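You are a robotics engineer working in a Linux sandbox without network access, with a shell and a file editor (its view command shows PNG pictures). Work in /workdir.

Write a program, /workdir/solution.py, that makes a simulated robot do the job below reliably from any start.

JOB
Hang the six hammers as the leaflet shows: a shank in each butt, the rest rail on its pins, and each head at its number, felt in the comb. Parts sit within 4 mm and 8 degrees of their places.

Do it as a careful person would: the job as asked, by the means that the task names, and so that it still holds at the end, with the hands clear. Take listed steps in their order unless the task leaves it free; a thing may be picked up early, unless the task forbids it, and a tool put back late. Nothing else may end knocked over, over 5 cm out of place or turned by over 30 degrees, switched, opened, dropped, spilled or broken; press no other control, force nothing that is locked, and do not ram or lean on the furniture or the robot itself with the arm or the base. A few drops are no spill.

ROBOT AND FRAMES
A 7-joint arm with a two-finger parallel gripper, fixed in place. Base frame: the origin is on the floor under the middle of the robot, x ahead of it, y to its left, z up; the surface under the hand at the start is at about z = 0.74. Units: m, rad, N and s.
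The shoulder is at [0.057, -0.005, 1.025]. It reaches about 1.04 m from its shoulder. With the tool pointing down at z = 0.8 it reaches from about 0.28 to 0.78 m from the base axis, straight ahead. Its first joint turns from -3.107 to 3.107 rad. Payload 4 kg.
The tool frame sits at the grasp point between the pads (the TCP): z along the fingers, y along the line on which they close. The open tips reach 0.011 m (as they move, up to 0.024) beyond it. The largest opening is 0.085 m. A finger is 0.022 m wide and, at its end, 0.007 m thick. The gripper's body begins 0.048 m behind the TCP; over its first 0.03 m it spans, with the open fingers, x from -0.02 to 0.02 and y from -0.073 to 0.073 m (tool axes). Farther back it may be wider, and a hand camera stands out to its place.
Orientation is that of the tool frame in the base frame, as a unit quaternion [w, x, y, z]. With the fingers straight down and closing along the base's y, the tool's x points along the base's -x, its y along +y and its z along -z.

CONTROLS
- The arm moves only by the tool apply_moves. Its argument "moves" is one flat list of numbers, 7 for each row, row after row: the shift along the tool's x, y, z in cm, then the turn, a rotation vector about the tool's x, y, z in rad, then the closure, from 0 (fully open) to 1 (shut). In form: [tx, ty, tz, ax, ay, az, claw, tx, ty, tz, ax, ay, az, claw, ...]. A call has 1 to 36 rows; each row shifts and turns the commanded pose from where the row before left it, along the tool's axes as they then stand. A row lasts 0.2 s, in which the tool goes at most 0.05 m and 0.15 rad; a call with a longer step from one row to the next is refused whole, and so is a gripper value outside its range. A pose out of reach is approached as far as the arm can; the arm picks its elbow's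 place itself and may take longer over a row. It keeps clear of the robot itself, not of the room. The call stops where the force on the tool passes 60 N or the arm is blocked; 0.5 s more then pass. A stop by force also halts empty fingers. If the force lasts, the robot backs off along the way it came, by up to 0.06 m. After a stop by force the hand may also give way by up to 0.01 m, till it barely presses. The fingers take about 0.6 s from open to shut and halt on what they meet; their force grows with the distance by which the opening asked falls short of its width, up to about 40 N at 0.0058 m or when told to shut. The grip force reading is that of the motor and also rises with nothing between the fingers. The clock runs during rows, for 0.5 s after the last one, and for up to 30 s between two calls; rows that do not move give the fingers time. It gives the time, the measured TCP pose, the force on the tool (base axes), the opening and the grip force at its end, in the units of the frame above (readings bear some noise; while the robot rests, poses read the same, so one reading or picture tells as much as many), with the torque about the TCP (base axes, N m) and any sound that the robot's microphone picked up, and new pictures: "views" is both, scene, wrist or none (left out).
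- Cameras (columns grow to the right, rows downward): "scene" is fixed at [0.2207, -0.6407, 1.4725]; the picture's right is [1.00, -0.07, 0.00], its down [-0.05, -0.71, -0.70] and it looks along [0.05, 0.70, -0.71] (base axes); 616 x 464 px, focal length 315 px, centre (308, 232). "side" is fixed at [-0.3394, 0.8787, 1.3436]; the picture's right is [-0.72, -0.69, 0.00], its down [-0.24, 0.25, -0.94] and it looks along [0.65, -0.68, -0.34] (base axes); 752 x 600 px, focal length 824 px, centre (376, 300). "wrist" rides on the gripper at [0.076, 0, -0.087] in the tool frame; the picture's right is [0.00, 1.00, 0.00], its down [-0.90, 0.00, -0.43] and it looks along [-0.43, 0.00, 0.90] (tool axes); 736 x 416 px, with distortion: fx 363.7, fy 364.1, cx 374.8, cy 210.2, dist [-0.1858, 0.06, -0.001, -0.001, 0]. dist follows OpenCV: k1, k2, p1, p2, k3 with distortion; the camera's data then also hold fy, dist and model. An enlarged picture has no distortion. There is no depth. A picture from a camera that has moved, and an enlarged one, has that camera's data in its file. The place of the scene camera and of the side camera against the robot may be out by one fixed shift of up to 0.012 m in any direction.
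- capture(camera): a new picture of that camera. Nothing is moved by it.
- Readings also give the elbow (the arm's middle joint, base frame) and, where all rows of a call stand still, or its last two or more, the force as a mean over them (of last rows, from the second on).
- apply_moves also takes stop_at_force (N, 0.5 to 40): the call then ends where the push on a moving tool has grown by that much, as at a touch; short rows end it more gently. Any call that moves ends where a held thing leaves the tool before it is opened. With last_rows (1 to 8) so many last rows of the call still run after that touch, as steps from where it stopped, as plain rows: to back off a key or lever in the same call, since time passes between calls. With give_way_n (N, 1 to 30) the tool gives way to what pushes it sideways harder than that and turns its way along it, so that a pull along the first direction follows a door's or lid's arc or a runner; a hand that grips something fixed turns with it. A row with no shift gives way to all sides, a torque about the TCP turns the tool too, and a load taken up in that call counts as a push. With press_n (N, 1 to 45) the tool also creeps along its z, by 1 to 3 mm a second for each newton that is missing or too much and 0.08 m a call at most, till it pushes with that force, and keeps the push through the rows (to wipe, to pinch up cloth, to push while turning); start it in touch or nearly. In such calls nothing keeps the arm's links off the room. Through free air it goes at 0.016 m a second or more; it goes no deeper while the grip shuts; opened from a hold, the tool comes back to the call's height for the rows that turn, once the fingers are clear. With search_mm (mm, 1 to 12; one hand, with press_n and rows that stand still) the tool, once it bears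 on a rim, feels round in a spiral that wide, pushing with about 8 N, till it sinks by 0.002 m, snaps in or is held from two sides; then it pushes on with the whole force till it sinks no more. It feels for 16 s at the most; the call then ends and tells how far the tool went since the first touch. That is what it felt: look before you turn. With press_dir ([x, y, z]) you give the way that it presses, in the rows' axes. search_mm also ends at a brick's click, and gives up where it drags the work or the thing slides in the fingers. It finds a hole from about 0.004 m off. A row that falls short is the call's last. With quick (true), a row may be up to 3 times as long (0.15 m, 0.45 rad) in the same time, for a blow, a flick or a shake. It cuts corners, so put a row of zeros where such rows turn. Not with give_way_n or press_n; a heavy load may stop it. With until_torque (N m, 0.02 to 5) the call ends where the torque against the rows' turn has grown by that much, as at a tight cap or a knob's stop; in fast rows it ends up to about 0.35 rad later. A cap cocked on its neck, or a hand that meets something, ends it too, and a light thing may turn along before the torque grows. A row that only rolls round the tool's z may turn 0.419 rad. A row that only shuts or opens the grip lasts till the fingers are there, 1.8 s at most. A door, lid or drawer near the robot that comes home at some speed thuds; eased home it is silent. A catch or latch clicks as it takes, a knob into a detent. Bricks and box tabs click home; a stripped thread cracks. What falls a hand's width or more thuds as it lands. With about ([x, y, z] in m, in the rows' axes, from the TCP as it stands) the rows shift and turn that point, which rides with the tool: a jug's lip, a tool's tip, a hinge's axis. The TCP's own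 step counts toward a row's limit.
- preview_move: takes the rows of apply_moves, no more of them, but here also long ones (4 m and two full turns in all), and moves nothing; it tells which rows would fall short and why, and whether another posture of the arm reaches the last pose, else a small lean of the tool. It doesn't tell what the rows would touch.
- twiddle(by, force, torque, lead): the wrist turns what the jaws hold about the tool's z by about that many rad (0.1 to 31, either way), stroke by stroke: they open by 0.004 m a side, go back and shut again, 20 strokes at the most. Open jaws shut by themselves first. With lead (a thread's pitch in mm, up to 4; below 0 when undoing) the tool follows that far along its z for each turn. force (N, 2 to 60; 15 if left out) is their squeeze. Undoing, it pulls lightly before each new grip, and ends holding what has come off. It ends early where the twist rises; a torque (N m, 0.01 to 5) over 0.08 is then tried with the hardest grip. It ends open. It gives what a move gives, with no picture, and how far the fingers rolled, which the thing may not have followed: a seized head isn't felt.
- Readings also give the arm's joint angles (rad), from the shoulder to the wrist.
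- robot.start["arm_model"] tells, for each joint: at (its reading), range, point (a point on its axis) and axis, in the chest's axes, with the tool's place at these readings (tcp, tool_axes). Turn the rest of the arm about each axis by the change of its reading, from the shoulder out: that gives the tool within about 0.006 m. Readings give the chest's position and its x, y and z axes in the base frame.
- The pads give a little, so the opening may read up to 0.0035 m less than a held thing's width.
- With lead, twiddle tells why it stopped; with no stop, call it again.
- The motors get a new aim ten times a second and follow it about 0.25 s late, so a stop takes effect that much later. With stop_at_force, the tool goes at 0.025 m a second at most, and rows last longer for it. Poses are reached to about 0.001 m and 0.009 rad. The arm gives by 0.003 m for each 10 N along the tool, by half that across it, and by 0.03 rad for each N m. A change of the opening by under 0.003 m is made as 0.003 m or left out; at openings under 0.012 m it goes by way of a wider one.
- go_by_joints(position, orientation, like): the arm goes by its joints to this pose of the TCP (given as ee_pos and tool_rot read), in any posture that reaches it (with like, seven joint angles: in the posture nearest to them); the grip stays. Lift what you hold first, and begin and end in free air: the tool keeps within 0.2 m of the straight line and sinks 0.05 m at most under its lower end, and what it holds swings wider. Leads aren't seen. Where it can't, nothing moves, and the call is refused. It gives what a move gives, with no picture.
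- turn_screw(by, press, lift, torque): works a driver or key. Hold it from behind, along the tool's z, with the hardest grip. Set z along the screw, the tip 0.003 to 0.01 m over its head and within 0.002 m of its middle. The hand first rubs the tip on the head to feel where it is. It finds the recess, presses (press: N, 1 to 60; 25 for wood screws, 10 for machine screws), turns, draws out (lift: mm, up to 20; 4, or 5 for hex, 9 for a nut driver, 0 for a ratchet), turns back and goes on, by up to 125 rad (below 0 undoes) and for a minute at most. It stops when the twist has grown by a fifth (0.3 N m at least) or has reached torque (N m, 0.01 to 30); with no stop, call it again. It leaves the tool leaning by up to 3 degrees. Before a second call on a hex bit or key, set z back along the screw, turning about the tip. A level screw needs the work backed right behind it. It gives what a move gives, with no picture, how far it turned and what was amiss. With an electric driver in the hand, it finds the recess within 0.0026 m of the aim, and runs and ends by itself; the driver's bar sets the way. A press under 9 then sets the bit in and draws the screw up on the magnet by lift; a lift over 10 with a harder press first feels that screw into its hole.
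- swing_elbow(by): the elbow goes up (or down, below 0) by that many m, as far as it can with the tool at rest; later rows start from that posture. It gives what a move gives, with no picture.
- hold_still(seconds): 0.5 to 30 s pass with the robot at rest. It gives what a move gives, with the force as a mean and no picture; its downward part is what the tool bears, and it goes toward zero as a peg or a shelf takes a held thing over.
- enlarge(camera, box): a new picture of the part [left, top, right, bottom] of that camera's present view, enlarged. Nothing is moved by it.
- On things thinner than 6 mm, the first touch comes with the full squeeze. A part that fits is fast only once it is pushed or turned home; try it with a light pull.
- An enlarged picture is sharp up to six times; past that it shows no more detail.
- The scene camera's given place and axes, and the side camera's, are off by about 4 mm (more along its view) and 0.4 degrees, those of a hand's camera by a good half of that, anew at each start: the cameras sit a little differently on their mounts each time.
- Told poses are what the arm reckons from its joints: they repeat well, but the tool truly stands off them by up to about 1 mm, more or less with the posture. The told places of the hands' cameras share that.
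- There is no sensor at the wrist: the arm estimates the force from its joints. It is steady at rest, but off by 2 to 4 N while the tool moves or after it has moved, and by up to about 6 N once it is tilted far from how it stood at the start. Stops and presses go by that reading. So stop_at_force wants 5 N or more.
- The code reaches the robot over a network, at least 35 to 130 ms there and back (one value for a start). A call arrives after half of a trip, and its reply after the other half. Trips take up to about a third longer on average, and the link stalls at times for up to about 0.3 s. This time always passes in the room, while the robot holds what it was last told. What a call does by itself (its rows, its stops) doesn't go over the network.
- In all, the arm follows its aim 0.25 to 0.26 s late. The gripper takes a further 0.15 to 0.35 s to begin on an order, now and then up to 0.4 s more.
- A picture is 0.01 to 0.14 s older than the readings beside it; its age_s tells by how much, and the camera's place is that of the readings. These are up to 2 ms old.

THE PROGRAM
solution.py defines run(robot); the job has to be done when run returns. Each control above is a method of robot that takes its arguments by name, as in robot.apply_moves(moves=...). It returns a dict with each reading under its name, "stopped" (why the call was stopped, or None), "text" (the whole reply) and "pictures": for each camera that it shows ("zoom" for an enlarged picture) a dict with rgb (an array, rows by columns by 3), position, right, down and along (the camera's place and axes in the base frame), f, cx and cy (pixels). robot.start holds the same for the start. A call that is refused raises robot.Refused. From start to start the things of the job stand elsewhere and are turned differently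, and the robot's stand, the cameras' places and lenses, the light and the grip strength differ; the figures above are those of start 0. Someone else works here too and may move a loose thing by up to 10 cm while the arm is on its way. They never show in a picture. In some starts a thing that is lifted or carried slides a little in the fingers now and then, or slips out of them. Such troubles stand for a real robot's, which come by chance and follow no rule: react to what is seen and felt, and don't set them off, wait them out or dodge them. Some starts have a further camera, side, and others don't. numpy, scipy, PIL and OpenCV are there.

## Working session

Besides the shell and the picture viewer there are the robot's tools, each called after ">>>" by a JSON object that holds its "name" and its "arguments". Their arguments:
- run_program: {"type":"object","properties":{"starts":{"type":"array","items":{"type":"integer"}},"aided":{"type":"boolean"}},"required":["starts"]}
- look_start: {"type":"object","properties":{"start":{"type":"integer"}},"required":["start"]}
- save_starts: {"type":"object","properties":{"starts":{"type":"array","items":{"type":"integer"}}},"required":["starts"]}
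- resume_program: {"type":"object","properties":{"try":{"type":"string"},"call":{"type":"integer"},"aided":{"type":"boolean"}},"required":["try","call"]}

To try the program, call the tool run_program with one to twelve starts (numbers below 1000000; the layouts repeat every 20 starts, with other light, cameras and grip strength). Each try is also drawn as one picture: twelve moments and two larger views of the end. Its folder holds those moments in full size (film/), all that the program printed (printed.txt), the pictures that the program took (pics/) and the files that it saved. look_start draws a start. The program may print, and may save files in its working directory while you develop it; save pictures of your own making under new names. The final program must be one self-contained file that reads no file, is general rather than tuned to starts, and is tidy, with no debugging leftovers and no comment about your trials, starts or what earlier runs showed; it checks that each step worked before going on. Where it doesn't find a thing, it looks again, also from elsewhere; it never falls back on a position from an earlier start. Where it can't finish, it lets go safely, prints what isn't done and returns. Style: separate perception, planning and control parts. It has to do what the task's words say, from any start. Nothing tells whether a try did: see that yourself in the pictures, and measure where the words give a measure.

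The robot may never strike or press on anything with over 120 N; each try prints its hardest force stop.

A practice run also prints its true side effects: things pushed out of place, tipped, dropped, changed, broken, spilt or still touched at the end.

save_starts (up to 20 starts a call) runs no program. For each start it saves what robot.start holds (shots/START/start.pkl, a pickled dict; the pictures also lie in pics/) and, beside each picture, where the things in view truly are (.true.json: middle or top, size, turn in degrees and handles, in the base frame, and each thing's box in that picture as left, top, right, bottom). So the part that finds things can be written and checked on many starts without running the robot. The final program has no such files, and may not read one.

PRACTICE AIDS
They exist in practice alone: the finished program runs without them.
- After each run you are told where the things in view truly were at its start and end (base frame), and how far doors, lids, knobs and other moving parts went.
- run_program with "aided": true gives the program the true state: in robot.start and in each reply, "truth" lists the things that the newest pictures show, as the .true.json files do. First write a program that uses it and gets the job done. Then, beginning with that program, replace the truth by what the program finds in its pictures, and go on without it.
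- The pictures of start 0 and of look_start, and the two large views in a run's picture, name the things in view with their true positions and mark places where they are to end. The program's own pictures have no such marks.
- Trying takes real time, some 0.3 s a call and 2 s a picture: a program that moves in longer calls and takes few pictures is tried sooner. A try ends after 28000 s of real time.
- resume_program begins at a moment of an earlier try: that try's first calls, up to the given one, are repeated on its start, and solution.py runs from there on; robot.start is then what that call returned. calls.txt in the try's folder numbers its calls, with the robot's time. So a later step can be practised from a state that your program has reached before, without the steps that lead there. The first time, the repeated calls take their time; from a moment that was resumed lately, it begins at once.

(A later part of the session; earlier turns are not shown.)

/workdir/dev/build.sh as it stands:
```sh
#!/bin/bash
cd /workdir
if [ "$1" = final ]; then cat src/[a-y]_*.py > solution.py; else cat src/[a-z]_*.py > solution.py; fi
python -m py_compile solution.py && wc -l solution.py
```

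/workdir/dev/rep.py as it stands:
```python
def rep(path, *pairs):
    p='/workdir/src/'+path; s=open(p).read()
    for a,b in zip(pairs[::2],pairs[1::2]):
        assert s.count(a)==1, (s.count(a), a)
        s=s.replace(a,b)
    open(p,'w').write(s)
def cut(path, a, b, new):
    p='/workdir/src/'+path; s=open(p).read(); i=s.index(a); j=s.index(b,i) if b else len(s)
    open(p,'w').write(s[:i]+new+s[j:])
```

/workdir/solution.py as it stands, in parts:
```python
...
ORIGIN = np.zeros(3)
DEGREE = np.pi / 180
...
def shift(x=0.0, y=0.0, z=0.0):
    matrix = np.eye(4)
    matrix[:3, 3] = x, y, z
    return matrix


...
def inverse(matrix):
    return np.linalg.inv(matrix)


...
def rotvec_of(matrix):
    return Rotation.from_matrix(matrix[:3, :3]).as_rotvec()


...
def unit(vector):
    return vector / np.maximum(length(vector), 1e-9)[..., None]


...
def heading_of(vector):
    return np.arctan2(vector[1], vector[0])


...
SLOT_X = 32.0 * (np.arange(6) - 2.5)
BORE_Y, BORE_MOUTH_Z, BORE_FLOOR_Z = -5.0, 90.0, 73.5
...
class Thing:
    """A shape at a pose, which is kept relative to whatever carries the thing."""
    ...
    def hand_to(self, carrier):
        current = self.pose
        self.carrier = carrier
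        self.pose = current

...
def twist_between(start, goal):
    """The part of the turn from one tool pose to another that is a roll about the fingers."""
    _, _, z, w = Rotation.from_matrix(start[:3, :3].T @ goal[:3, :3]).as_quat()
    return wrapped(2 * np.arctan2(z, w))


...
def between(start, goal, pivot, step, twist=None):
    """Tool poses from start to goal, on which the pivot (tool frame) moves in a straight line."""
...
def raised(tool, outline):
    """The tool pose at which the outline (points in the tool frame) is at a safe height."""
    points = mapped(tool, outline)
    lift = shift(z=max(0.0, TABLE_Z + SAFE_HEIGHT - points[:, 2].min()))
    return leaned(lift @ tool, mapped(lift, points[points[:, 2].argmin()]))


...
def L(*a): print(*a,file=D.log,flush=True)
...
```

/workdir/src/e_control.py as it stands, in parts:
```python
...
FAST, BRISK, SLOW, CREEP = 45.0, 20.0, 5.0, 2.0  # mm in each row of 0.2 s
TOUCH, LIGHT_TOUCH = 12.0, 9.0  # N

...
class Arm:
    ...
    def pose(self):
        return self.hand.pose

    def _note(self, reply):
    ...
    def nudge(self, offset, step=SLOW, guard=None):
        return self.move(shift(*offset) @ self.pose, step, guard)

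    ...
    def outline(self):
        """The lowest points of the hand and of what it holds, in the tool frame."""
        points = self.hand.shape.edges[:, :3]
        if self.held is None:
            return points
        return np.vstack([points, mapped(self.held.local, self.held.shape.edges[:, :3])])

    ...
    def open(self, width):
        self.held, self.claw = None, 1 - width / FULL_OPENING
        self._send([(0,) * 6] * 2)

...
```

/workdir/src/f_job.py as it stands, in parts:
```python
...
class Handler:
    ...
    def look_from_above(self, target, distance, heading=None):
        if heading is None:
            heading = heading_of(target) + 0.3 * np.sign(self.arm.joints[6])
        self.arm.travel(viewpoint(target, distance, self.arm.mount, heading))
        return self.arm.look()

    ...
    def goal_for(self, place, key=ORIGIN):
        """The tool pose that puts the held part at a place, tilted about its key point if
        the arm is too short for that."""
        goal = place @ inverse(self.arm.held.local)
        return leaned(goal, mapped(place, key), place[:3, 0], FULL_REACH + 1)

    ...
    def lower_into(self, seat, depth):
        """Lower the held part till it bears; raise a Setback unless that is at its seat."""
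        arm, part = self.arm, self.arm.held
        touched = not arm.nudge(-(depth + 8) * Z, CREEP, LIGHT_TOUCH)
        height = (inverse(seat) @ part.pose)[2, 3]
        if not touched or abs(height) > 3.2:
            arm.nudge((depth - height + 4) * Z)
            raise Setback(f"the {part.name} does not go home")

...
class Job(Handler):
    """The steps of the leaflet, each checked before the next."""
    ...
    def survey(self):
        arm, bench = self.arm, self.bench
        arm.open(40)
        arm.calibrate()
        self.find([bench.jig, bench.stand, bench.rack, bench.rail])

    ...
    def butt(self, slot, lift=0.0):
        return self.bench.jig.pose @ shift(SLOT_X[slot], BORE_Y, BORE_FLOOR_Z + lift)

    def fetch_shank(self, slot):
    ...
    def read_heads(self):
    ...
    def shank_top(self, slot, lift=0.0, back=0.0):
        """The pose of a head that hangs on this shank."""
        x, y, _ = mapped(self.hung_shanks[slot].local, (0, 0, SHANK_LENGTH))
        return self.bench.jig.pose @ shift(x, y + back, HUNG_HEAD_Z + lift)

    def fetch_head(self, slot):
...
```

>>> {"name": "run_program", "arguments": {"starts": [25,29], "aided": true}}

```text
start 25: the program ran to its end; ended at 656 s after 473 calls; force stops 0; side effects: none; picture: runs/015_start25/film.png
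truly, at the start (base frame, m): hammer jig middle [0.783, 0.101, 0.828], turned -114.0 degrees; hammer shank middle [0.567, 0.288, 0.802], turned -128.0 degrees; felt hammer head middle [0.546, 0.079, 0.779], turned -95.0 degrees; hammer shank middle [0.605, 0.258, 0.802], turned -128.0 degrees; felt hammer head middle [0.535, -0.048, 0.779], turned -95.0 degrees; hammer shank middle [0.543, 0.256, 0.802], turned -128.0 degrees; felt hammer head middle [0.541, 0.015, 0.779], turned -95.0 degrees; hammer shank middle [0.581, 0.227, 0.802], turned -128.0 degrees; felt hammer head middle [0.549, 0.111, 0.779], turned -95.0 degrees; hammer shank middle [0.518, 0.225, 0.802], turned -128.0 degrees; felt hammer head middle [0.538, -0.016, 0.779], turned -95.0 degrees; hammer shank middle [0.556, 0.195, 0.802], turned -128.0 degrees; felt hammer head middle [0.544, 0.047, 0.779], turned -95.0 degrees; hammer rest rail middle [0.745, -0.184, 0.748], turned 38.0 degrees
truly, at the end (base frame, m): hammer jig middle [0.783, 0.101, 0.828], turned -114.0 degrees; hammer shank middle [0.759, 0.059, 0.866], turned -154.0 degrees; felt hammer head middle [0.836, 0.165, 0.917], turned -118.0 degrees; hammer shank middle [0.745, 0.03, 0.867], turned -151.0 degrees; felt hammer head middle [0.821, 0.136, 0.917], turned -114.0 degrees; hammer shank middle [0.786, 0.117, 0.867], turned -148.0 degrees; felt hammer head middle [0.811, 0.106, 0.917], turned -114.0 degrees; hammer shank middle [0.773, 0.088, 0.867], turned -119.0 degrees; felt hammer head middle [0.798, 0.077, 0.917], turned -114.0 degrees; hammer shank middle [0.812, 0.177, 0.867], turned -141.0 degrees; felt hammer head middle [0.784, 0.048, 0.917], turned -114.0 degrees; hammer shank middle [0.797, 0.147, 0.867],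 turned -138.0 degrees; felt hammer head middle [0.769, 0.019, 0.917], turned -114.0 degrees; hammer rest rail middle [0.765, 0.109, 0.866], turned -114.0 degrees; head rack middle [0.538, 0.033, 0.761], turned -95.0 degrees; shank stand middle [0.561, 0.241, 0.755], turned -128.0 degrees
t=335 pic 58 call 220 setback: the head 1 does not go home
t=347 pic 61 call 231 setback: the head 1 does not go home
t=390 pic 69 call 264 setback: the head 2 does not go home
t=402 pic 72 call 275 setback: the head 2 does not go home
t=415 pic 75 call 287 setback: the head 2 does not go home
t=428 pic 78 call 298 setback: the head 2 does not go home
t=441 pic 81 call 310 setback: the head 2 does not go home
t=601 pic 105 call 427 setback: the head 6 does not go home
t=624 pic 109 call 449 setback: the head 6 does not go home
end t=656 pics 115 calls 473

start 29: the program ran to its end; ended at 516 s after 367 calls; force stops 0; side effects: none; picture: runs/015_start29/film.png
truly, at the start (base frame, m): hammer jig middle [0.711, 0.035, 0.828], turned 83.0 degrees; hammer shank middle [0.474, 0.155, 0.802], turned -76.0 degrees; felt hammer head middle [0.509, -0.029, 0.779], turned -99.0 degrees; hammer shank middle [0.521, 0.167, 0.802], turned -76.0 degrees; felt hammer head middle [0.488, -0.155, 0.779], turned -99.0 degrees; hammer shank middle [0.484, 0.116, 0.802], turned -76.0 degrees; felt hammer head middle [0.498, -0.092, 0.779], turned -99.0 degrees; hammer shank middle [0.531, 0.128, 0.802], turned -76.0 degrees; felt hammer head middle [0.514, 0.003, 0.779], turned -99.0 degrees; hammer shank middle [0.494, 0.077, 0.802], turned -76.0 degrees; felt hammer head middle [0.493, -0.124, 0.779], turned -99.0 degrees; hammer shank middle [0.541, 0.089,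 0.802], turned -76.0 degrees; felt hammer head middle [0.504, -0.061, 0.779], turned -99.0 degrees; hammer rest rail middle [0.698, -0.25, 0.748], turned 48.0 degrees; shank stand middle [0.507, 0.122, 0.755], turned -76.0 degrees; wing nut middle [0.597, 0.426, 0.749], turned -90.0 degrees
truly, at the end (base frame, m): hammer jig middle [0.711, 0.035, 0.828], turned 83.0 degrees; hammer shank middle [0.71, -0.013, 0.866], turned -98.0 degrees; felt hammer head middle [0.68, -0.042, 0.917], turned 83.0 degrees; hammer shank middle [0.722, 0.083, 0.866], turned -86.0 degrees; felt hammer head middle [0.684, -0.01, 0.917], turned 83.0 degrees; hammer shank middle [0.706, -0.045, 0.866], turned -94.0 degrees; felt hammer head middle [0.687, 0.022, 0.917], turned 83.0 degrees; hammer shank middle [0.718, 0.051, 0.866], turned -86.0 degrees; felt hammer head middle [0.692, 0.054, 0.917], turned 83.0 degrees; hammer shank middle [0.714, 0.019, 0.866], turned -83.0 degrees; felt hammer head middle [0.696, 0.086, 0.917], turned 84.0 degrees; hammer shank middle [0.725, 0.114, 0.866], turned -77.0 degrees; felt hammer head middle [0.699, 0.118, 0.917], turned 83.0 degrees; hammer rest rail middle [0.73, 0.033, 0.866], turned 83.0 degrees; shank stand middle [0.507, 0.122, 0.755], turned -76.0 degrees; head rack middle [0.497, -0.075, 0.761], turned -99.0 degrees
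t=72 pic 17 call 51 setback: the shank does not go home
t=332 pic 67 call 240 setback: the head 2 does not go home
t=418 pic 80 call 299 setback: the head 4 does not go home
end t=516 pics 95 calls 367
```

```bash
cd /workdir; for r in 015_start25 015_start29; do grep -B4 "SETBACK" runs/$r/log.txt | grep -v "^--\|SETBACK" | awk '/mv/{ if(/stopped/ || / g /) {sub(/\[[^]]*\] F/,"F"); print substr($0,1,125)} } /TRUE/{print}' | head -24; echo; done
```

```text
   TRUE-est [-0.8 -0.9 -0.4] tilt 1 est 0.8
  mv 10 g F [-1.4 -1.   8.8] op 10.5 S698 q7 2.20 held@jig [-80.8  -3.3 176.2] [ 0.7  0.6 -0.5]  
   TRUE-est [-0.4 -1.2 -0.4] tilt 1 est 0.5
  mv 10 g F [0.6 0.8 9. ] op 10.5 S701 q7 2.22 held@jig [-80.6  -3.1 176.6] [ 0.3 -0.1 -0.1]  
   TRUE-est [-0.7 -1.4 -1.1] tilt 1 est 1.1
  mv 10 g F [-0.4  0.5  9. ] op 10.5 S688 q7 2.23 held@jig [-48.4  -3.9 175.9] [ 1.   0.6 -0.1]  
   TRUE-est [-1.  -1.7 -1. ] tilt 0 est 1.9
  mv 10 g F [-3.1  0.3  8.3] op 10.5 S698 q7 2.25 held@jig [-48.3  -3.2 176. ] [ 1.9  0.  -0.5]  
   TRUE-est [-0.5 -1.5 -0.5] tilt 1 est 0.7
  mv 10 g F [-0.3  0.7  8.1] op 10.5 S696 q7 2.25 held@jig [-48.4  -3.7 176.4] [ 0.4  0.  -0. ]  
   TRUE-est [-0.9 -0.9 -0.2] tilt 1 est 0.4
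  mv 10 g F [-1.   1.3  8.2] op 10.5 S695 q7 2.25 held@jig [-48.4  -3.4 175.9] [ 0.6  0.3 -0.2]  
   TRUE-est [-0.8 -0.8 -0.3] tilt 1 est 0.3
  mv 10 g F [-0.1  0.7  8.3] op 10.5 S692 q7 2.24 held@jig [-48.2  -3.1 176.2] [0.5 0.5 0.1]  
   TRUE-est [-0.6 -0.4 -1.3] tilt 1 est 0.5
  mv 10 g F [1.4 3.2 6.5] op 10.5 S693 q7 2.46 held@jig [ 80.2  -4.  176.3] [ 0.7  0.7 -0.1]  
   TRUE-est [ 0.2 -0.8 -0.9] tilt 1 est 0.2
  mv 10 g F [-0.4 -0.8  8.9] op 10.5 S695 q7 2.47 held@jig [ 80.4  -4.3 176.4] [0.6 0.2 0. ]  

   TRUE-est [-0.6 -0.3  2.7] tilt 0 est 0.5
  mv 15 g F [-2.4 -1.   7.8] op 5.5 S676 q7 -0.02 held@jig [-48.   -7.1  72.4] [-0.7  0.4 -0. ]  
   TRUE-est [-0.1 -0.5  1.5] tilt 1 est 0.4
  mv 10 g F [-2.2 -0.3  9.1] op 10.3 S679 q7 -0.13 held@jig [-47.7  -5.7 176.4] [-0.7  0.  -0.2]  
   TRUE-est [-0.2 -0.6  2.1] tilt 0 est 0.4
  mv 10 g F [-4.3  0.3  9.3] op 10.3 S690 q7 -0.20 held@jig [ 16.2  -5.4 176.1] [-0.1 -0.3 -0.2]  
```

```bash
cd /workdir && python - <<'E'
exec(open('dev/rep.py').read())
rep('f_job.py','''        touched = not arm.nudge(-(depth + 8) * Z, CREEP, LIGHT_TOUCH)
''','''        arm.nudge(-(depth + 11) * Z, CREEP, LIGHT_TOUCH)
''','if not touched or abs(height) > 3.2:','if abs(height) > 3.2:')
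rep('e_control.py','12.0, 9.0','12.0, 8.0')
E
cat > dev/x_drop.py <<'E'

def work(s):
    arm,b=s.arm,s.bench; s.survey(); rng=np.random.default_rng(int(arm.pose[0,3]*1000+b.jig.pose[0,3]*100)); out=[]
    def drop(goal,frac):
        part=arm.held; o=arm.outline(); up,over=raised(arm.pose,o),raised(goal,o)
        path=between(arm.pose,up,ORIGIN,FAST)+between(up,over,ORIGIN,FAST,twist_between(up,over) if abs(twist_between(up,over))<1 else 0)
        steps=[inverse(a)@c for a,c in zip([arm.pose,*path],path)]; k=int(frac*len(steps)); rows=[]
        for i,st in enumerate(steps[:k+3]): rows+=[*st[:3,3]/10,*rotvec_of(st),1. if i<k else .7]
        arm.held=None; arm.claw=.7; arm._note(arm.robot.apply_moves(moves=[float(x) for x in rows],views='none')); part.hand_to(None); b.missing.add(part); L('DROP',part.name,frac,arm.pose[:3,3])
    for slot,f in enumerate((0,.15,.3,.45,.6,.8)):
        try: s.fetch_shank(slot); drop(s.goal_for(s.butt(slot)),f)
        except (Setback,ValueError) as e: print(e)
    s.read_heads()
    for slot,f in enumerate((.8,.6,.45,.3,.15,0)):
        s.hung_shanks[slot]=Thing('x',None,shift(SLOT_X[slot],BORE_Y,BORE_FLOOR_Z))
        try: s.fetch_head(slot); drop(s.goal_for(s.shank_top(slot)),f)
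        except Setback as e: print(e)
    arm.open(85)
    for t in(b.stand,b.rack,b.jig):
        for k in (0,70):
            s.look_from_above(t.pose[:3,3]+k*unit(t.pose[:3,3]*(1,1,0))*0,380,heading_of(t.pose[:3,3])+k*DEGREE)
Job.work=work
E
dev/build.sh; cat dev/x_drop.py >> solution.py
```

```text
1542 solution.py
```

>>> {"name": "run_program", "arguments": {"starts": [21,34], "aided": true}}

```text
start 21: the program ran to its end; ended at 207 s after 135 calls; force stops 0; side effects: none; picture: runs/016_start21/film.png
truly, at the start (base frame, m): hammer jig middle [0.72, 0.107, 0.828], turned -77.0 degrees; hammer shank middle [0.503, 0.344, 0.802], turned -92.0 degrees; felt hammer head middle [0.524, 0.096, 0.779], turned -111.0 degrees; hammer shank middle [0.551, 0.342, 0.802], turned -92.0 degrees; felt hammer head middle [0.477, -0.024, 0.779], turned -111.0 degrees; hammer shank middle [0.502, 0.304, 0.802], turned -92.0 degrees; felt hammer head middle [0.501, 0.036, 0.779], turned -111.0 degrees; hammer shank middle [0.55, 0.302, 0.802], turned -92.0 degrees; felt hammer head middle [0.535, 0.126, 0.779], turned -111.0 degrees; hammer shank middle [0.501, 0.264, 0.802], turned -92.0 degrees; felt hammer head middle [0.489, 0.006, 0.779], turned -111.0 degrees; hammer shank middle [0.549, 0.262, 0.802], turned -92.0 degrees; felt hammer head middle [0.512, 0.066, 0.779], turned -111.0 degrees; hammer rest rail middle [0.603, -0.134, 0.748], turned 19.0 degrees; shank stand middle [0.526, 0.303, 0.755], turned -92.0 degrees
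truly, at the end (base frame, m): hammer jig middle [0.72, 0.107, 0.828], turned -77.0 degrees; hammer shank middle [0.58, 0.157, 0.743], turned 30.0 degrees; felt hammer head middle [0.733, 0.161, 0.827], turned -157.0 degrees; hammer shank middle [0.697, 0.091, 0.791], turned -146.0 degrees; felt hammer head middle [0.622, 0.128, 0.753], turned -171.0 degrees; hammer shank middle [0.518, 0.331, 0.773], turned 162.0 degrees; felt hammer head middle [0.641, 0.0, 0.745], turned -35.0 degrees; hammer shank middle [0.602, 0.138, 0.743], turned 34.0 degrees; felt hammer head middle [0.488, 0.092, 0.767], turned -130.0 degrees; hammer shank middle [0.407, 0.299, 0.743], turned 146.0 degrees; felt hammer head middle [0.49, 0.007, 0.782], turned -109.0 degrees; hammer shank middle [0.549, 0.263, 0.802], turned -86.0 degrees; felt hammer head middle [0.556, 0.05, 0.764], turned -163.0 degrees; hammer rest rail middle [0.603, -0.134, 0.748], turned 19.0 degrees; leaflet middle [0.959, 0.053, 0.873], turned -92.0 degrees; head rack middle [0.504, 0.057, 0.761], turned -111.0 degrees
t=180 pic 19 call 121 setback: something is in the way of the head 6
something is in the way of the head 6
end t=207 pics 25 calls 135

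start 34: the program ran to its end; ended at 203 s after 135 calls; force stops 0; side effects: hammer shank on the floor; picture: runs/016_start34/film.png
truly, at the start (base frame, m): hammer jig middle [0.722, 0.046, 0.828], turned 76.0 degrees; hammer shank middle [0.496, 0.27, 0.802], turned -96.0 degrees; felt hammer head middle [0.486, 0.066, 0.779], turned -82.0 degrees; hammer shank middle [0.543, 0.265, 0.802], turned -96.0 degrees; felt hammer head middle [0.504, -0.061, 0.779], turned -82.0 degrees; hammer shank middle [0.492, 0.23, 0.802], turned -96.0 degrees; felt hammer head middle [0.495, 0.003, 0.779], turned -82.0 degrees; hammer shank middle [0.54, 0.225, 0.802], turned -96.0 degrees; felt hammer head middle [0.481, 0.098, 0.779], turned -82.0 degrees; hammer shank middle [0.488, 0.19, 0.802], turned -96.0 degrees; felt hammer head middle [0.499, -0.029, 0.779], turned -82.0 degrees; hammer shank middle [0.536, 0.185, 0.802], turned -96.0 degrees; felt hammer head middle [0.49, 0.034, 0.779], turned -82.0 degrees; hammer rest rail middle [0.64, -0.226, 0.748], turned 14.0 degrees; head rack middle [0.488, 0.018, 0.761], turned -82.0 degrees; shank stand middle [0.516, 0.228, 0.755], turned -96.0 degrees
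truly, at the end (base frame, m): hammer jig middle [0.722, 0.046, 0.828], turned 76.0 degrees; hammer shank middle [0.588, 0.24, 0.762], turned -90.0 degrees; felt hammer head middle [0.716, -0.019, 0.83], turned -155.0 degrees; hammer shank middle [0.807, 0.084, 0.767], turned 88.0 degrees; felt hammer head middle [0.547, 0.065, 0.758], turned -171.0 degrees; hammer shank middle [0.196, 0.214, 0.003], turned -131.0 degrees; felt hammer head middle [0.601, -0.047, 0.751], turned 154.0 degrees; hammer shank middle [0.57, 0.044, 0.743], turned -130.0 degrees; felt hammer head middle [0.488, 0.1, 0.782], turned -83.0 degrees; hammer shank middle [0.487, 0.191, 0.802], turned -93.0 degrees; felt hammer head middle [0.493, -0.053, 0.78], turned 99.0 degrees; hammer shank middle [0.567, 0.019, 0.743], turned -139.0 degrees; felt hammer head middle [0.493, 0.036, 0.782], turned -82.0 degrees; hammer rest rail middle [0.64, -0.226, 0.748], turned 14.0 degrees; leaflet middle [0.952, 0.045, 0.873], turned -87.0 degrees; head rack middle [0.488, 0.019, 0.761], turned -81.0 degrees
end t=203 pics 25 calls 135
```

```bash
cd /workdir; ls; wc -l src/*.py; cat dev/build.sh; cat src/a_model.py
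```

```text
__pycache__
dev
pics
runs
shots
solution.py
src
start0
  370 src/a_model.py
  266 src/b_vision.py
  135 src/c_bench.py
  204 src/d_plan.py
  135 src/e_control.py
  339 src/f_job.py
   93 src/z_debug.py
 1542 total
#!/bin/bash
cd /workdir
if [ "$1" = final ]; then cat src/[a-y]_*.py > solution.py; else cat src/[a-z]_*.py > solution.py; fi
python -m py_compile solution.py && wc -l solution.py
"""Hang six piano hammers on their jig: the shanks, the rest rail, then the heads by number.

The parts of the program, in order: geometry, models of the things, perception (the models'
edges are fitted to wrist pictures), planning (grips and waypoints), control, and the job.
Lengths are in mm and angles in rad; a pose is a 4 x 4 matrix.
"""
import collections
import functools
import itertools

import cv2
import numpy as np
from scipy.ndimage import gaussian_filter1d
from scipy.optimize import linear_sum_assignment
from scipy.spatial import ConvexHull
from scipy.spatial.transform import Rotation

# ======================================================================================
# Geometry
# ======================================================================================

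X, Y, Z = np.eye(3)
ORIGIN = np.zeros(3)
DEGREE = np.pi / 180


def pose(offset=ORIGIN, rotvec=ORIGIN):
    matrix = np.eye(4)
    matrix[:3, :3] = Rotation.from_rotvec(rotvec).as_matrix()
    matrix[:3, 3] = offset
    return matrix


def shift(x=0.0, y=0.0, z=0.0):
    matrix = np.eye(4)
    matrix[:3, 3] = x, y, z
    return matrix


def turn(axis, angle, about=ORIGIN):
    return pose(about, np.multiply(axis, angle)) @ shift(*np.negative(about))


def inverse(matrix):
    return np.linalg.inv(matrix)


def mapped(matrix, points):
    return np.asarray(points, float) @ matrix[:3, :3].T + matrix[:3, 3]


def rotvec_of(matrix):
    return Rotation.from_matrix(matrix[:3, :3]).as_rotvec()


def length(vector):
    return np.linalg.norm(vector, axis=-1)


def unit(vector):
    return vector / np.maximum(length(vector), 1e-9)[..., None]


def wrapped(angle):
    return (angle + np.pi) % (2 * np.pi) - np.pi


def heading_of(vector):
    return np.arctan2(vector[1], vector[0])


def angle_between(a, b):
    return np.arccos(np.clip(unit(a) @ unit(b), -1, 1))


def ramp(value, low, high):
    return np.clip((value - low) / (high - low), 0, 1)


# ======================================================================================
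# Models. The x axis of jig, rack, heads and rail runs along the row from hammer 1 to 6;
# y points to the felt side. Jig, rack and stand have their origins on the table.
# ======================================================================================

TABLE_Z = 740.0
SLOT_X = 32.0 * (np.arange(6) - 2.5)
BORE_Y, BORE_MOUTH_Z, BORE_FLOOR_Z = -5.0, 90.0, 73.5
PIN_X, PIN_Y, PIN_TOP_Z, CHEEK_TOP_Z = 115.0, -20.75, 138.0, 118.0
SHANK_LENGTH, SHANK_RADIUS = 105.0, 2.75
STAND_HOLES = [(x, y) for y in (-24.0, 24.0) for x in (-40.0, 0.0, 40.0)]
STAND_TOP_Z, STAND_FLOOR_Z = 30.6, 10.0
RACK_PEG_Y, RACK_HEAD_Z = -22.5, 40.2
TAIL_HALF, TAIL_END_Y, FELT_Y, FELT_TIP_Y, HUNG_HEAD_Z = 5.2, -12.0, 20.0, 65.0, 177.0
FELT_PROFILE = [(28.5, 0.77), (36.5, 0.935), (41.5, 0.98), (46.5, 0.95), (54.5, 0.745),
                (61.5, 0.39), (FELT_TIP_Y, 0)]
RAIL_HALF_LENGTH, RAIL_HALF = 127.9, 8.0
PAD_LENGTH, PAD_HALF_WIDTH, PAD_THICKNESS, FULL_OPENING = 35.0, 11.0, 6.56, 85.2


class Shape:
    """A rigid model: points on its edges, the convex solids that fill it, coloured spots."""

    def __init__(self, spacing):
        self.spacing = spacing
        self.edges = np.zeros((0, 8))  # point, tangent, radius (of a rod's outline), weight
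        self.solids = np.zeros((0, 14, 4))  # bounding planes, normals outward
        self.spots = []  # (colour, height, points in plan)

    def _add(self, points, tangents, radius, weight=None):
        weight = weight or min(1.0, np.sqrt(4 / len(points)))
        rest = np.tile([radius, weight], (len(points), 1))
        rows = np.hstack([points, np.broadcast_to(tangents, points.shape), rest])
        self.edges = np.vstack([self.edges, rows])

    def line(self, start, end, radius=0.0, weight=None):
        along = np.subtract(end, start, dtype=float)
        count = max(2, int(length(along) / self.spacing))
        parts = np.arange(1, count + 1) / (count + 1)
        self._add(start + np.outer(parts, along), unit(along), radius, weight)

    def path(self, corners):
        for start, end in zip(corners, corners[1:]):
            self.line(start, end)

    def loop(self, corners):
        self.path(corners + corners[:1])

    def ring(self, centre, radius, degrees=range(0, 360, 30), weight=None):
        angles = np.array(degrees) * DEGREE
        outward = np.column_stack([np.cos(angles), np.sin(angles), 0 * angles])
        self._add(centre + radius * outward, np.cross(Z, outward), 0.0, weight)

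    def solid(self, corners):
        planes = np.unique(ConvexHull(np.array(corners, float)).equations.round(5), axis=0)
        padded = np.resize(planes, self.solids.shape[1:])
        self.solids = np.concatenate([self.solids, padded[None]])

    def prism(self, x_range, profile):
        """A convex profile in (y, z), drawn out along x."""
        near, far = ([(x, y, z) for y, z in profile] for x in x_range)
        self.solid(near + far)
        self.loop(near)
        self.loop(far)
        for start, end in zip(near, far):
            self.line(start, end)

    def box(self, x_range, y_range, z_range):
        (y0, y1), (z0, z1) = y_range, z_range
        self.prism(x_range, [(y0, z0), (y1, z0), (y1, z1), (y0, z1)])

    def rod(self, x, y, z_range, radius):
        for side in (-radius, radius):
            self.line((x, y, z_range[0]), (x, y, z_range[1]), side)
        angles = np.arange(8) * np.pi / 4
        self.solid([(x + radius * np.cos(a), y + radius * np.sin(a), z)
                    for a in angles for z in z_range])

    def comb(self, half_length, y_range, z_range, floors):
        """A bar with a notch for each head."""
        (y0, y1), (z0, z1) = y_range, z_range
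        ends = np.r_[-half_length, np.add.outer(SLOT_X, [-7.15, 7.15]).ravel(), half_length]
        for left, right in ends.reshape(-1, 2):
            self.solid(list(itertools.product((left, right), y_range, z_range)))
            self.loop([(left, y0, z1), (right, y0, z1), (right, y1, z1), (left, y1, z1)])
        for x, floor in zip(SLOT_X, floors):
            self.solid(list(itertools.product((x - 8, x + 8), y_range, (z0, floor))))
        for y in y_range:
            self.line((-half_length, y, z0), (half_length, y, z0))

    def paint(self, colour, z, xs, ys):
        self.spots.append((colour, z, np.array(list(itertools.product(xs, ys)), float)))

    def surround(self, half_x, half_y):
        """The table that shows all round a thing that stands by itself."""
        self.paint("table", 0, np.linspace(-half_x, half_x, 9), (-half_y, half_y))
        self.paint("table", 0, (-half_x, half_x), np.linspace(-half_y, half_y, 7)[1:-1])


def both(half, centre=0.0):
    return centre - half, centre + half


def jig_shape():
    shape = Shape(5.0)
    shape.box(both(139.7), both(74.7), (0, 23.2))
    for side in (-1, 1):
        cheek = both(4.5, side * PIN_X)
        shape.prism(cheek, [(-54.7, 23.2), (64.3, 23.2), (46.7, 117.9), (-31.9, 117.9)])
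        shape.prism(cheek, [(18.1, 117.9), (46.7, 117.9), (46.7, 174.9), (28.8, 174.9)])
        shape.rod(side * PIN_X, PIN_Y, (CHEEK_TOP_Z, PIN_TOP_Z - 3), 2.0)
    shape.box(both(110.5), (11.2, 32.9), (60, 81.9))
    shape.comb(110.5, (30.15, 45.25), (147.7, 175.9), 160.9 + 1.58 * np.arange(6))
    for x in SLOT_X:
        shape.box(both(6.0, x), (-11.9, 2.1), (75.3, 90.2))
        shape.ring((x, BORE_Y, 90.1), 4.0)
        shape.box(both(4.8, x), (-44.5, -36.1), (55, 76.0))
    shape.paint("pale", 23, np.linspace(-130, 130, 9), np.linspace(-66, 66, 5))
    shape.paint("pale", 82, np.linspace(-100, 100, 7), (22,))
    shape.paint("pale", 165, np.linspace(-104, 104, 14), (38,))
    shape.surround(155, 90)
    return shape


def stand_shape():
    shape = Shape(4.0)
    shape.box(both(59.8), both(44.8), (0, STAND_TOP_Z))
    shape.paint("dark", STAND_TOP_Z, np.linspace(-53, 53, 6), np.linspace(-38, 38, 5))
    shape.surround(78, 63)
    return shape


def rack_shape():
    shape = Shape(4.0)
    shape.box(both(104.4), both(46.85), (0, 19.0))
    shape.comb(98.8, (12.3, 27.4), (19.0, 39.3), [24.0] * 6)
    between = np.linspace(-96, 96, 7)
    shape.paint("dark", 19, np.linspace(-96, 96, 13), (-41, -28, -15))
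    shape.paint("pale", 39, between, (16, 23))
    shape.surround(120, 62)
    return shape


def shank_shape():
    """The origin is at the middle of the lower end; z runs along the shank."""
    shape = Shape(3.0)
    shape.rod(0, 0, (0.8, SHANK_LENGTH - 0.8), SHANK_RADIUS)
    shape.ring((0, 0, 0.8), SHANK_RADIUS)
    shape.ring((0, 0, SHANK_LENGTH - 0.8), SHANK_RADIUS)
    return shape


def held_shank_shape():
    """A shank as the camera, on its -y side, sees it in the fingers: its ends count the most."""
    shape = Shape(5.0)
    shape.rod(0, 0, (0.8, SHANK_LENGTH - 0.8), SHANK_RADIUS)
    shape.ring((0, 0, 0.8), SHANK_RADIUS, range(210, 331, 15), 1.0)
    shape.ring((0, 0, SHANK_LENGTH - 0.8), SHANK_RADIUS, range(30, 151, 15), 1.0)
    return shape


def felt_half(number):
    """Half the thickness of a head's felt; head 1 is the thickest."""
    return 16 - 1.6 * (number - 1)


def head_shape(number):
    """The origin is on the bore's axis, half way through the tail."""
    shape, half = Shape(2.0), felt_half(number)
    shape.box(both(TAIL_HALF), (TAIL_END_Y, FELT_Y), both(TAIL_HALF))
    upper = np.array([(FELT_Y, max(5.4, 0.39 * half))] + [(y, z * half) for y, z in FELT_PROFILE])
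    felt = np.vstack([upper, upper[-2::-1] * (1, -1)])
    core = (felt[2:-2] - (FELT_Y, 0)) * (0.767, 0.6) + (FELT_Y, 0)
    for side in (-1, 1):
        shape.path([(side * 5.25, y, z) for y, z in felt])
        shape.path([(side * 5.05, y, z) for y, z in core])
    shape.solid([(x, y, side * z) for x in both(5.25) for side in (-1, 1)
                 for y, z in upper[[0, 1, 3, 5, 6, 7]]])
    return shape


def held_head_shape(number):
    """A head as the wrist camera sees it in the fingers: the edges across it count the most."""
    shape = head_shape(number)
    for y, z in ((TAIL_END_Y, -TAIL_HALF), (TAIL_END_Y, TAIL_HALF), (FELT_Y, TAIL_HALF)):
        shape.line((-TAIL_HALF, y, z), (TAIL_HALF, y, z), weight=1.5)
    return shape


def rail_shape():
    """The origin is at the middle of the wood; the holes run along z."""
    shape = Shape(4.0)
    shape.box(both(RAIL_HALF_LENGTH), both(7.9), both(RAIL_HALF))
    shape.box(both(103.3), (7.9, 11.75), both(6.8))
    for x, z in itertools.product(both(PIN_X), both(RAIL_HALF)):
        shape.ring((x, 0, z), 2.25)
    shape.paint("pale", 12, np.linspace(-122, 122, 25), (-2, 2))
    shape.paint("table", 8, (-150, -144, -138, 138, 144, 150), (-3, 3))
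    shape.surround(140, 30)
    return shape


def fingertip_depth(opening):
    """How far the fingertips reach beyond the tool's origin."""
    return np.sqrt(57.15 ** 2 - (opening / 2 - 5.2) ** 2) - 33


def pads_shape(opening):
    """The edges of the finger pads that the wrist camera sees, in the tool frame."""
    shape = Shape(2.0)
    tip, x = fingertip_depth(opening) - 1, PAD_HALF_WIDTH
    for side in (-1, 1):
        inner, seam, outer = side * (opening / 2 + np.array([0, 1.58, PAD_THICKNESS]))
        for edge_x, y in ((-x, inner), (x, inner), (x, seam), (x, outer)):
            shape.line((edge_x, y, tip - PAD_LENGTH), (edge_x, y, tip))
        shape.line((-x, inner, tip), (x, inner, tip))
        shape.line((x, inner, tip), (x, outer, tip))
        shape.line((x, seam, tip - PAD_LENGTH), (x, outer, tip - PAD_LENGTH))
    return shape


@functools.lru_cache(maxsize=None)
def gripper_shape(opening):
    """Fingers, linkage and palm in the tool frame."""
    shape = Shape(4.0)
    tip, inner = fingertip_depth(opening), opening / 2
    for side in (-1, 1):
        finger = [(inner, tip), (inner + 9, tip), (inner + 14, tip - 5), (inner + 14, tip - 42),
                  (inner, tip - 42)]
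        link = [(inner + 2, tip - 42), (inner + 19, tip - 40), (inner + 29, tip - 48),
                (max(68, inner + 31), -68), (60, -90), (min(inner + 2, 12), -70)]
        shape.prism(both(PAD_HALF_WIDTH), [(side * y, z) for y, z in finger])
        shape.prism(both(20), [(side * y, z) for y, z in link])
    shape.box(both(20), both(38), (-78, -48))
    return shape


def wrist_shape():
    """What stands behind the palm, the camera included, in the tool frame."""
    shape = Shape(10.0)
    shape.box(both(40), both(40), (-150, -72))
    shape.box((-62, -40), both(22), (-125, -80))
    shape.box((58, 98), both(18), (-120, -76))
    shape.box(both(50), both(50), (-350, -150))
    return shape


class Thing:
    """A shape at a pose, which is kept relative to whatever carries the thing."""

    def __init__(self, name, shape, local=None, carrier=None):
        self.name, self.shape, self.carrier = name, shape, carrier
        self.local = np.eye(4) if local is None else local

    @property
    def pose(self):
        return self.local if self.carrier is None else self.carrier.pose @ self.local

    @pose.setter
    def pose(self, value):
        self.local = value if self.carrier is None else inverse(self.carrier.pose) @ value

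    def hand_to(self, carrier):
        current = self.pose
        self.carrier = carrier
        self.pose = current

    def at(self, where):
        return Thing(self.name, self.shape, where)

    def points(self):
        return mapped(self.pose, self.shape.edges[:, :3])

    def distance_to(self, points):
        """A lower bound of each point's distance from the thing; negative inside."""
        planes = self.shape.solids
        local = mapped(inverse(self.pose), points)
        heights = np.tensordot(local, planes[..., :3], (1, 2)) + planes[..., 3]
        return heights.max(2).min(1)

    def hides(self, points, eye):
        """Which of the points cannot be seen from the eye for this thing."""
        planes, to_local = self.shape.solids, inverse(self.pose)
        local = mapped(to_local, points)
        height = np.tensordot(local, planes[..., :3], (1, 2)) + planes[..., 3] + 0.25
        rise = np.tensordot(mapped(to_local, eye) - local, planes[..., :3], (1, 2))
        crossing = -height / np.where(np.abs(rise) < 1e-9, 1e-9, rise)
        enter = np.where(rise <= -1e-9, crossing, 0).max(2, initial=0)
        leave = np.where(rise > -1e-9, crossing, 1).min(2, initial=1)
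        return (enter < leave).any(1)
```

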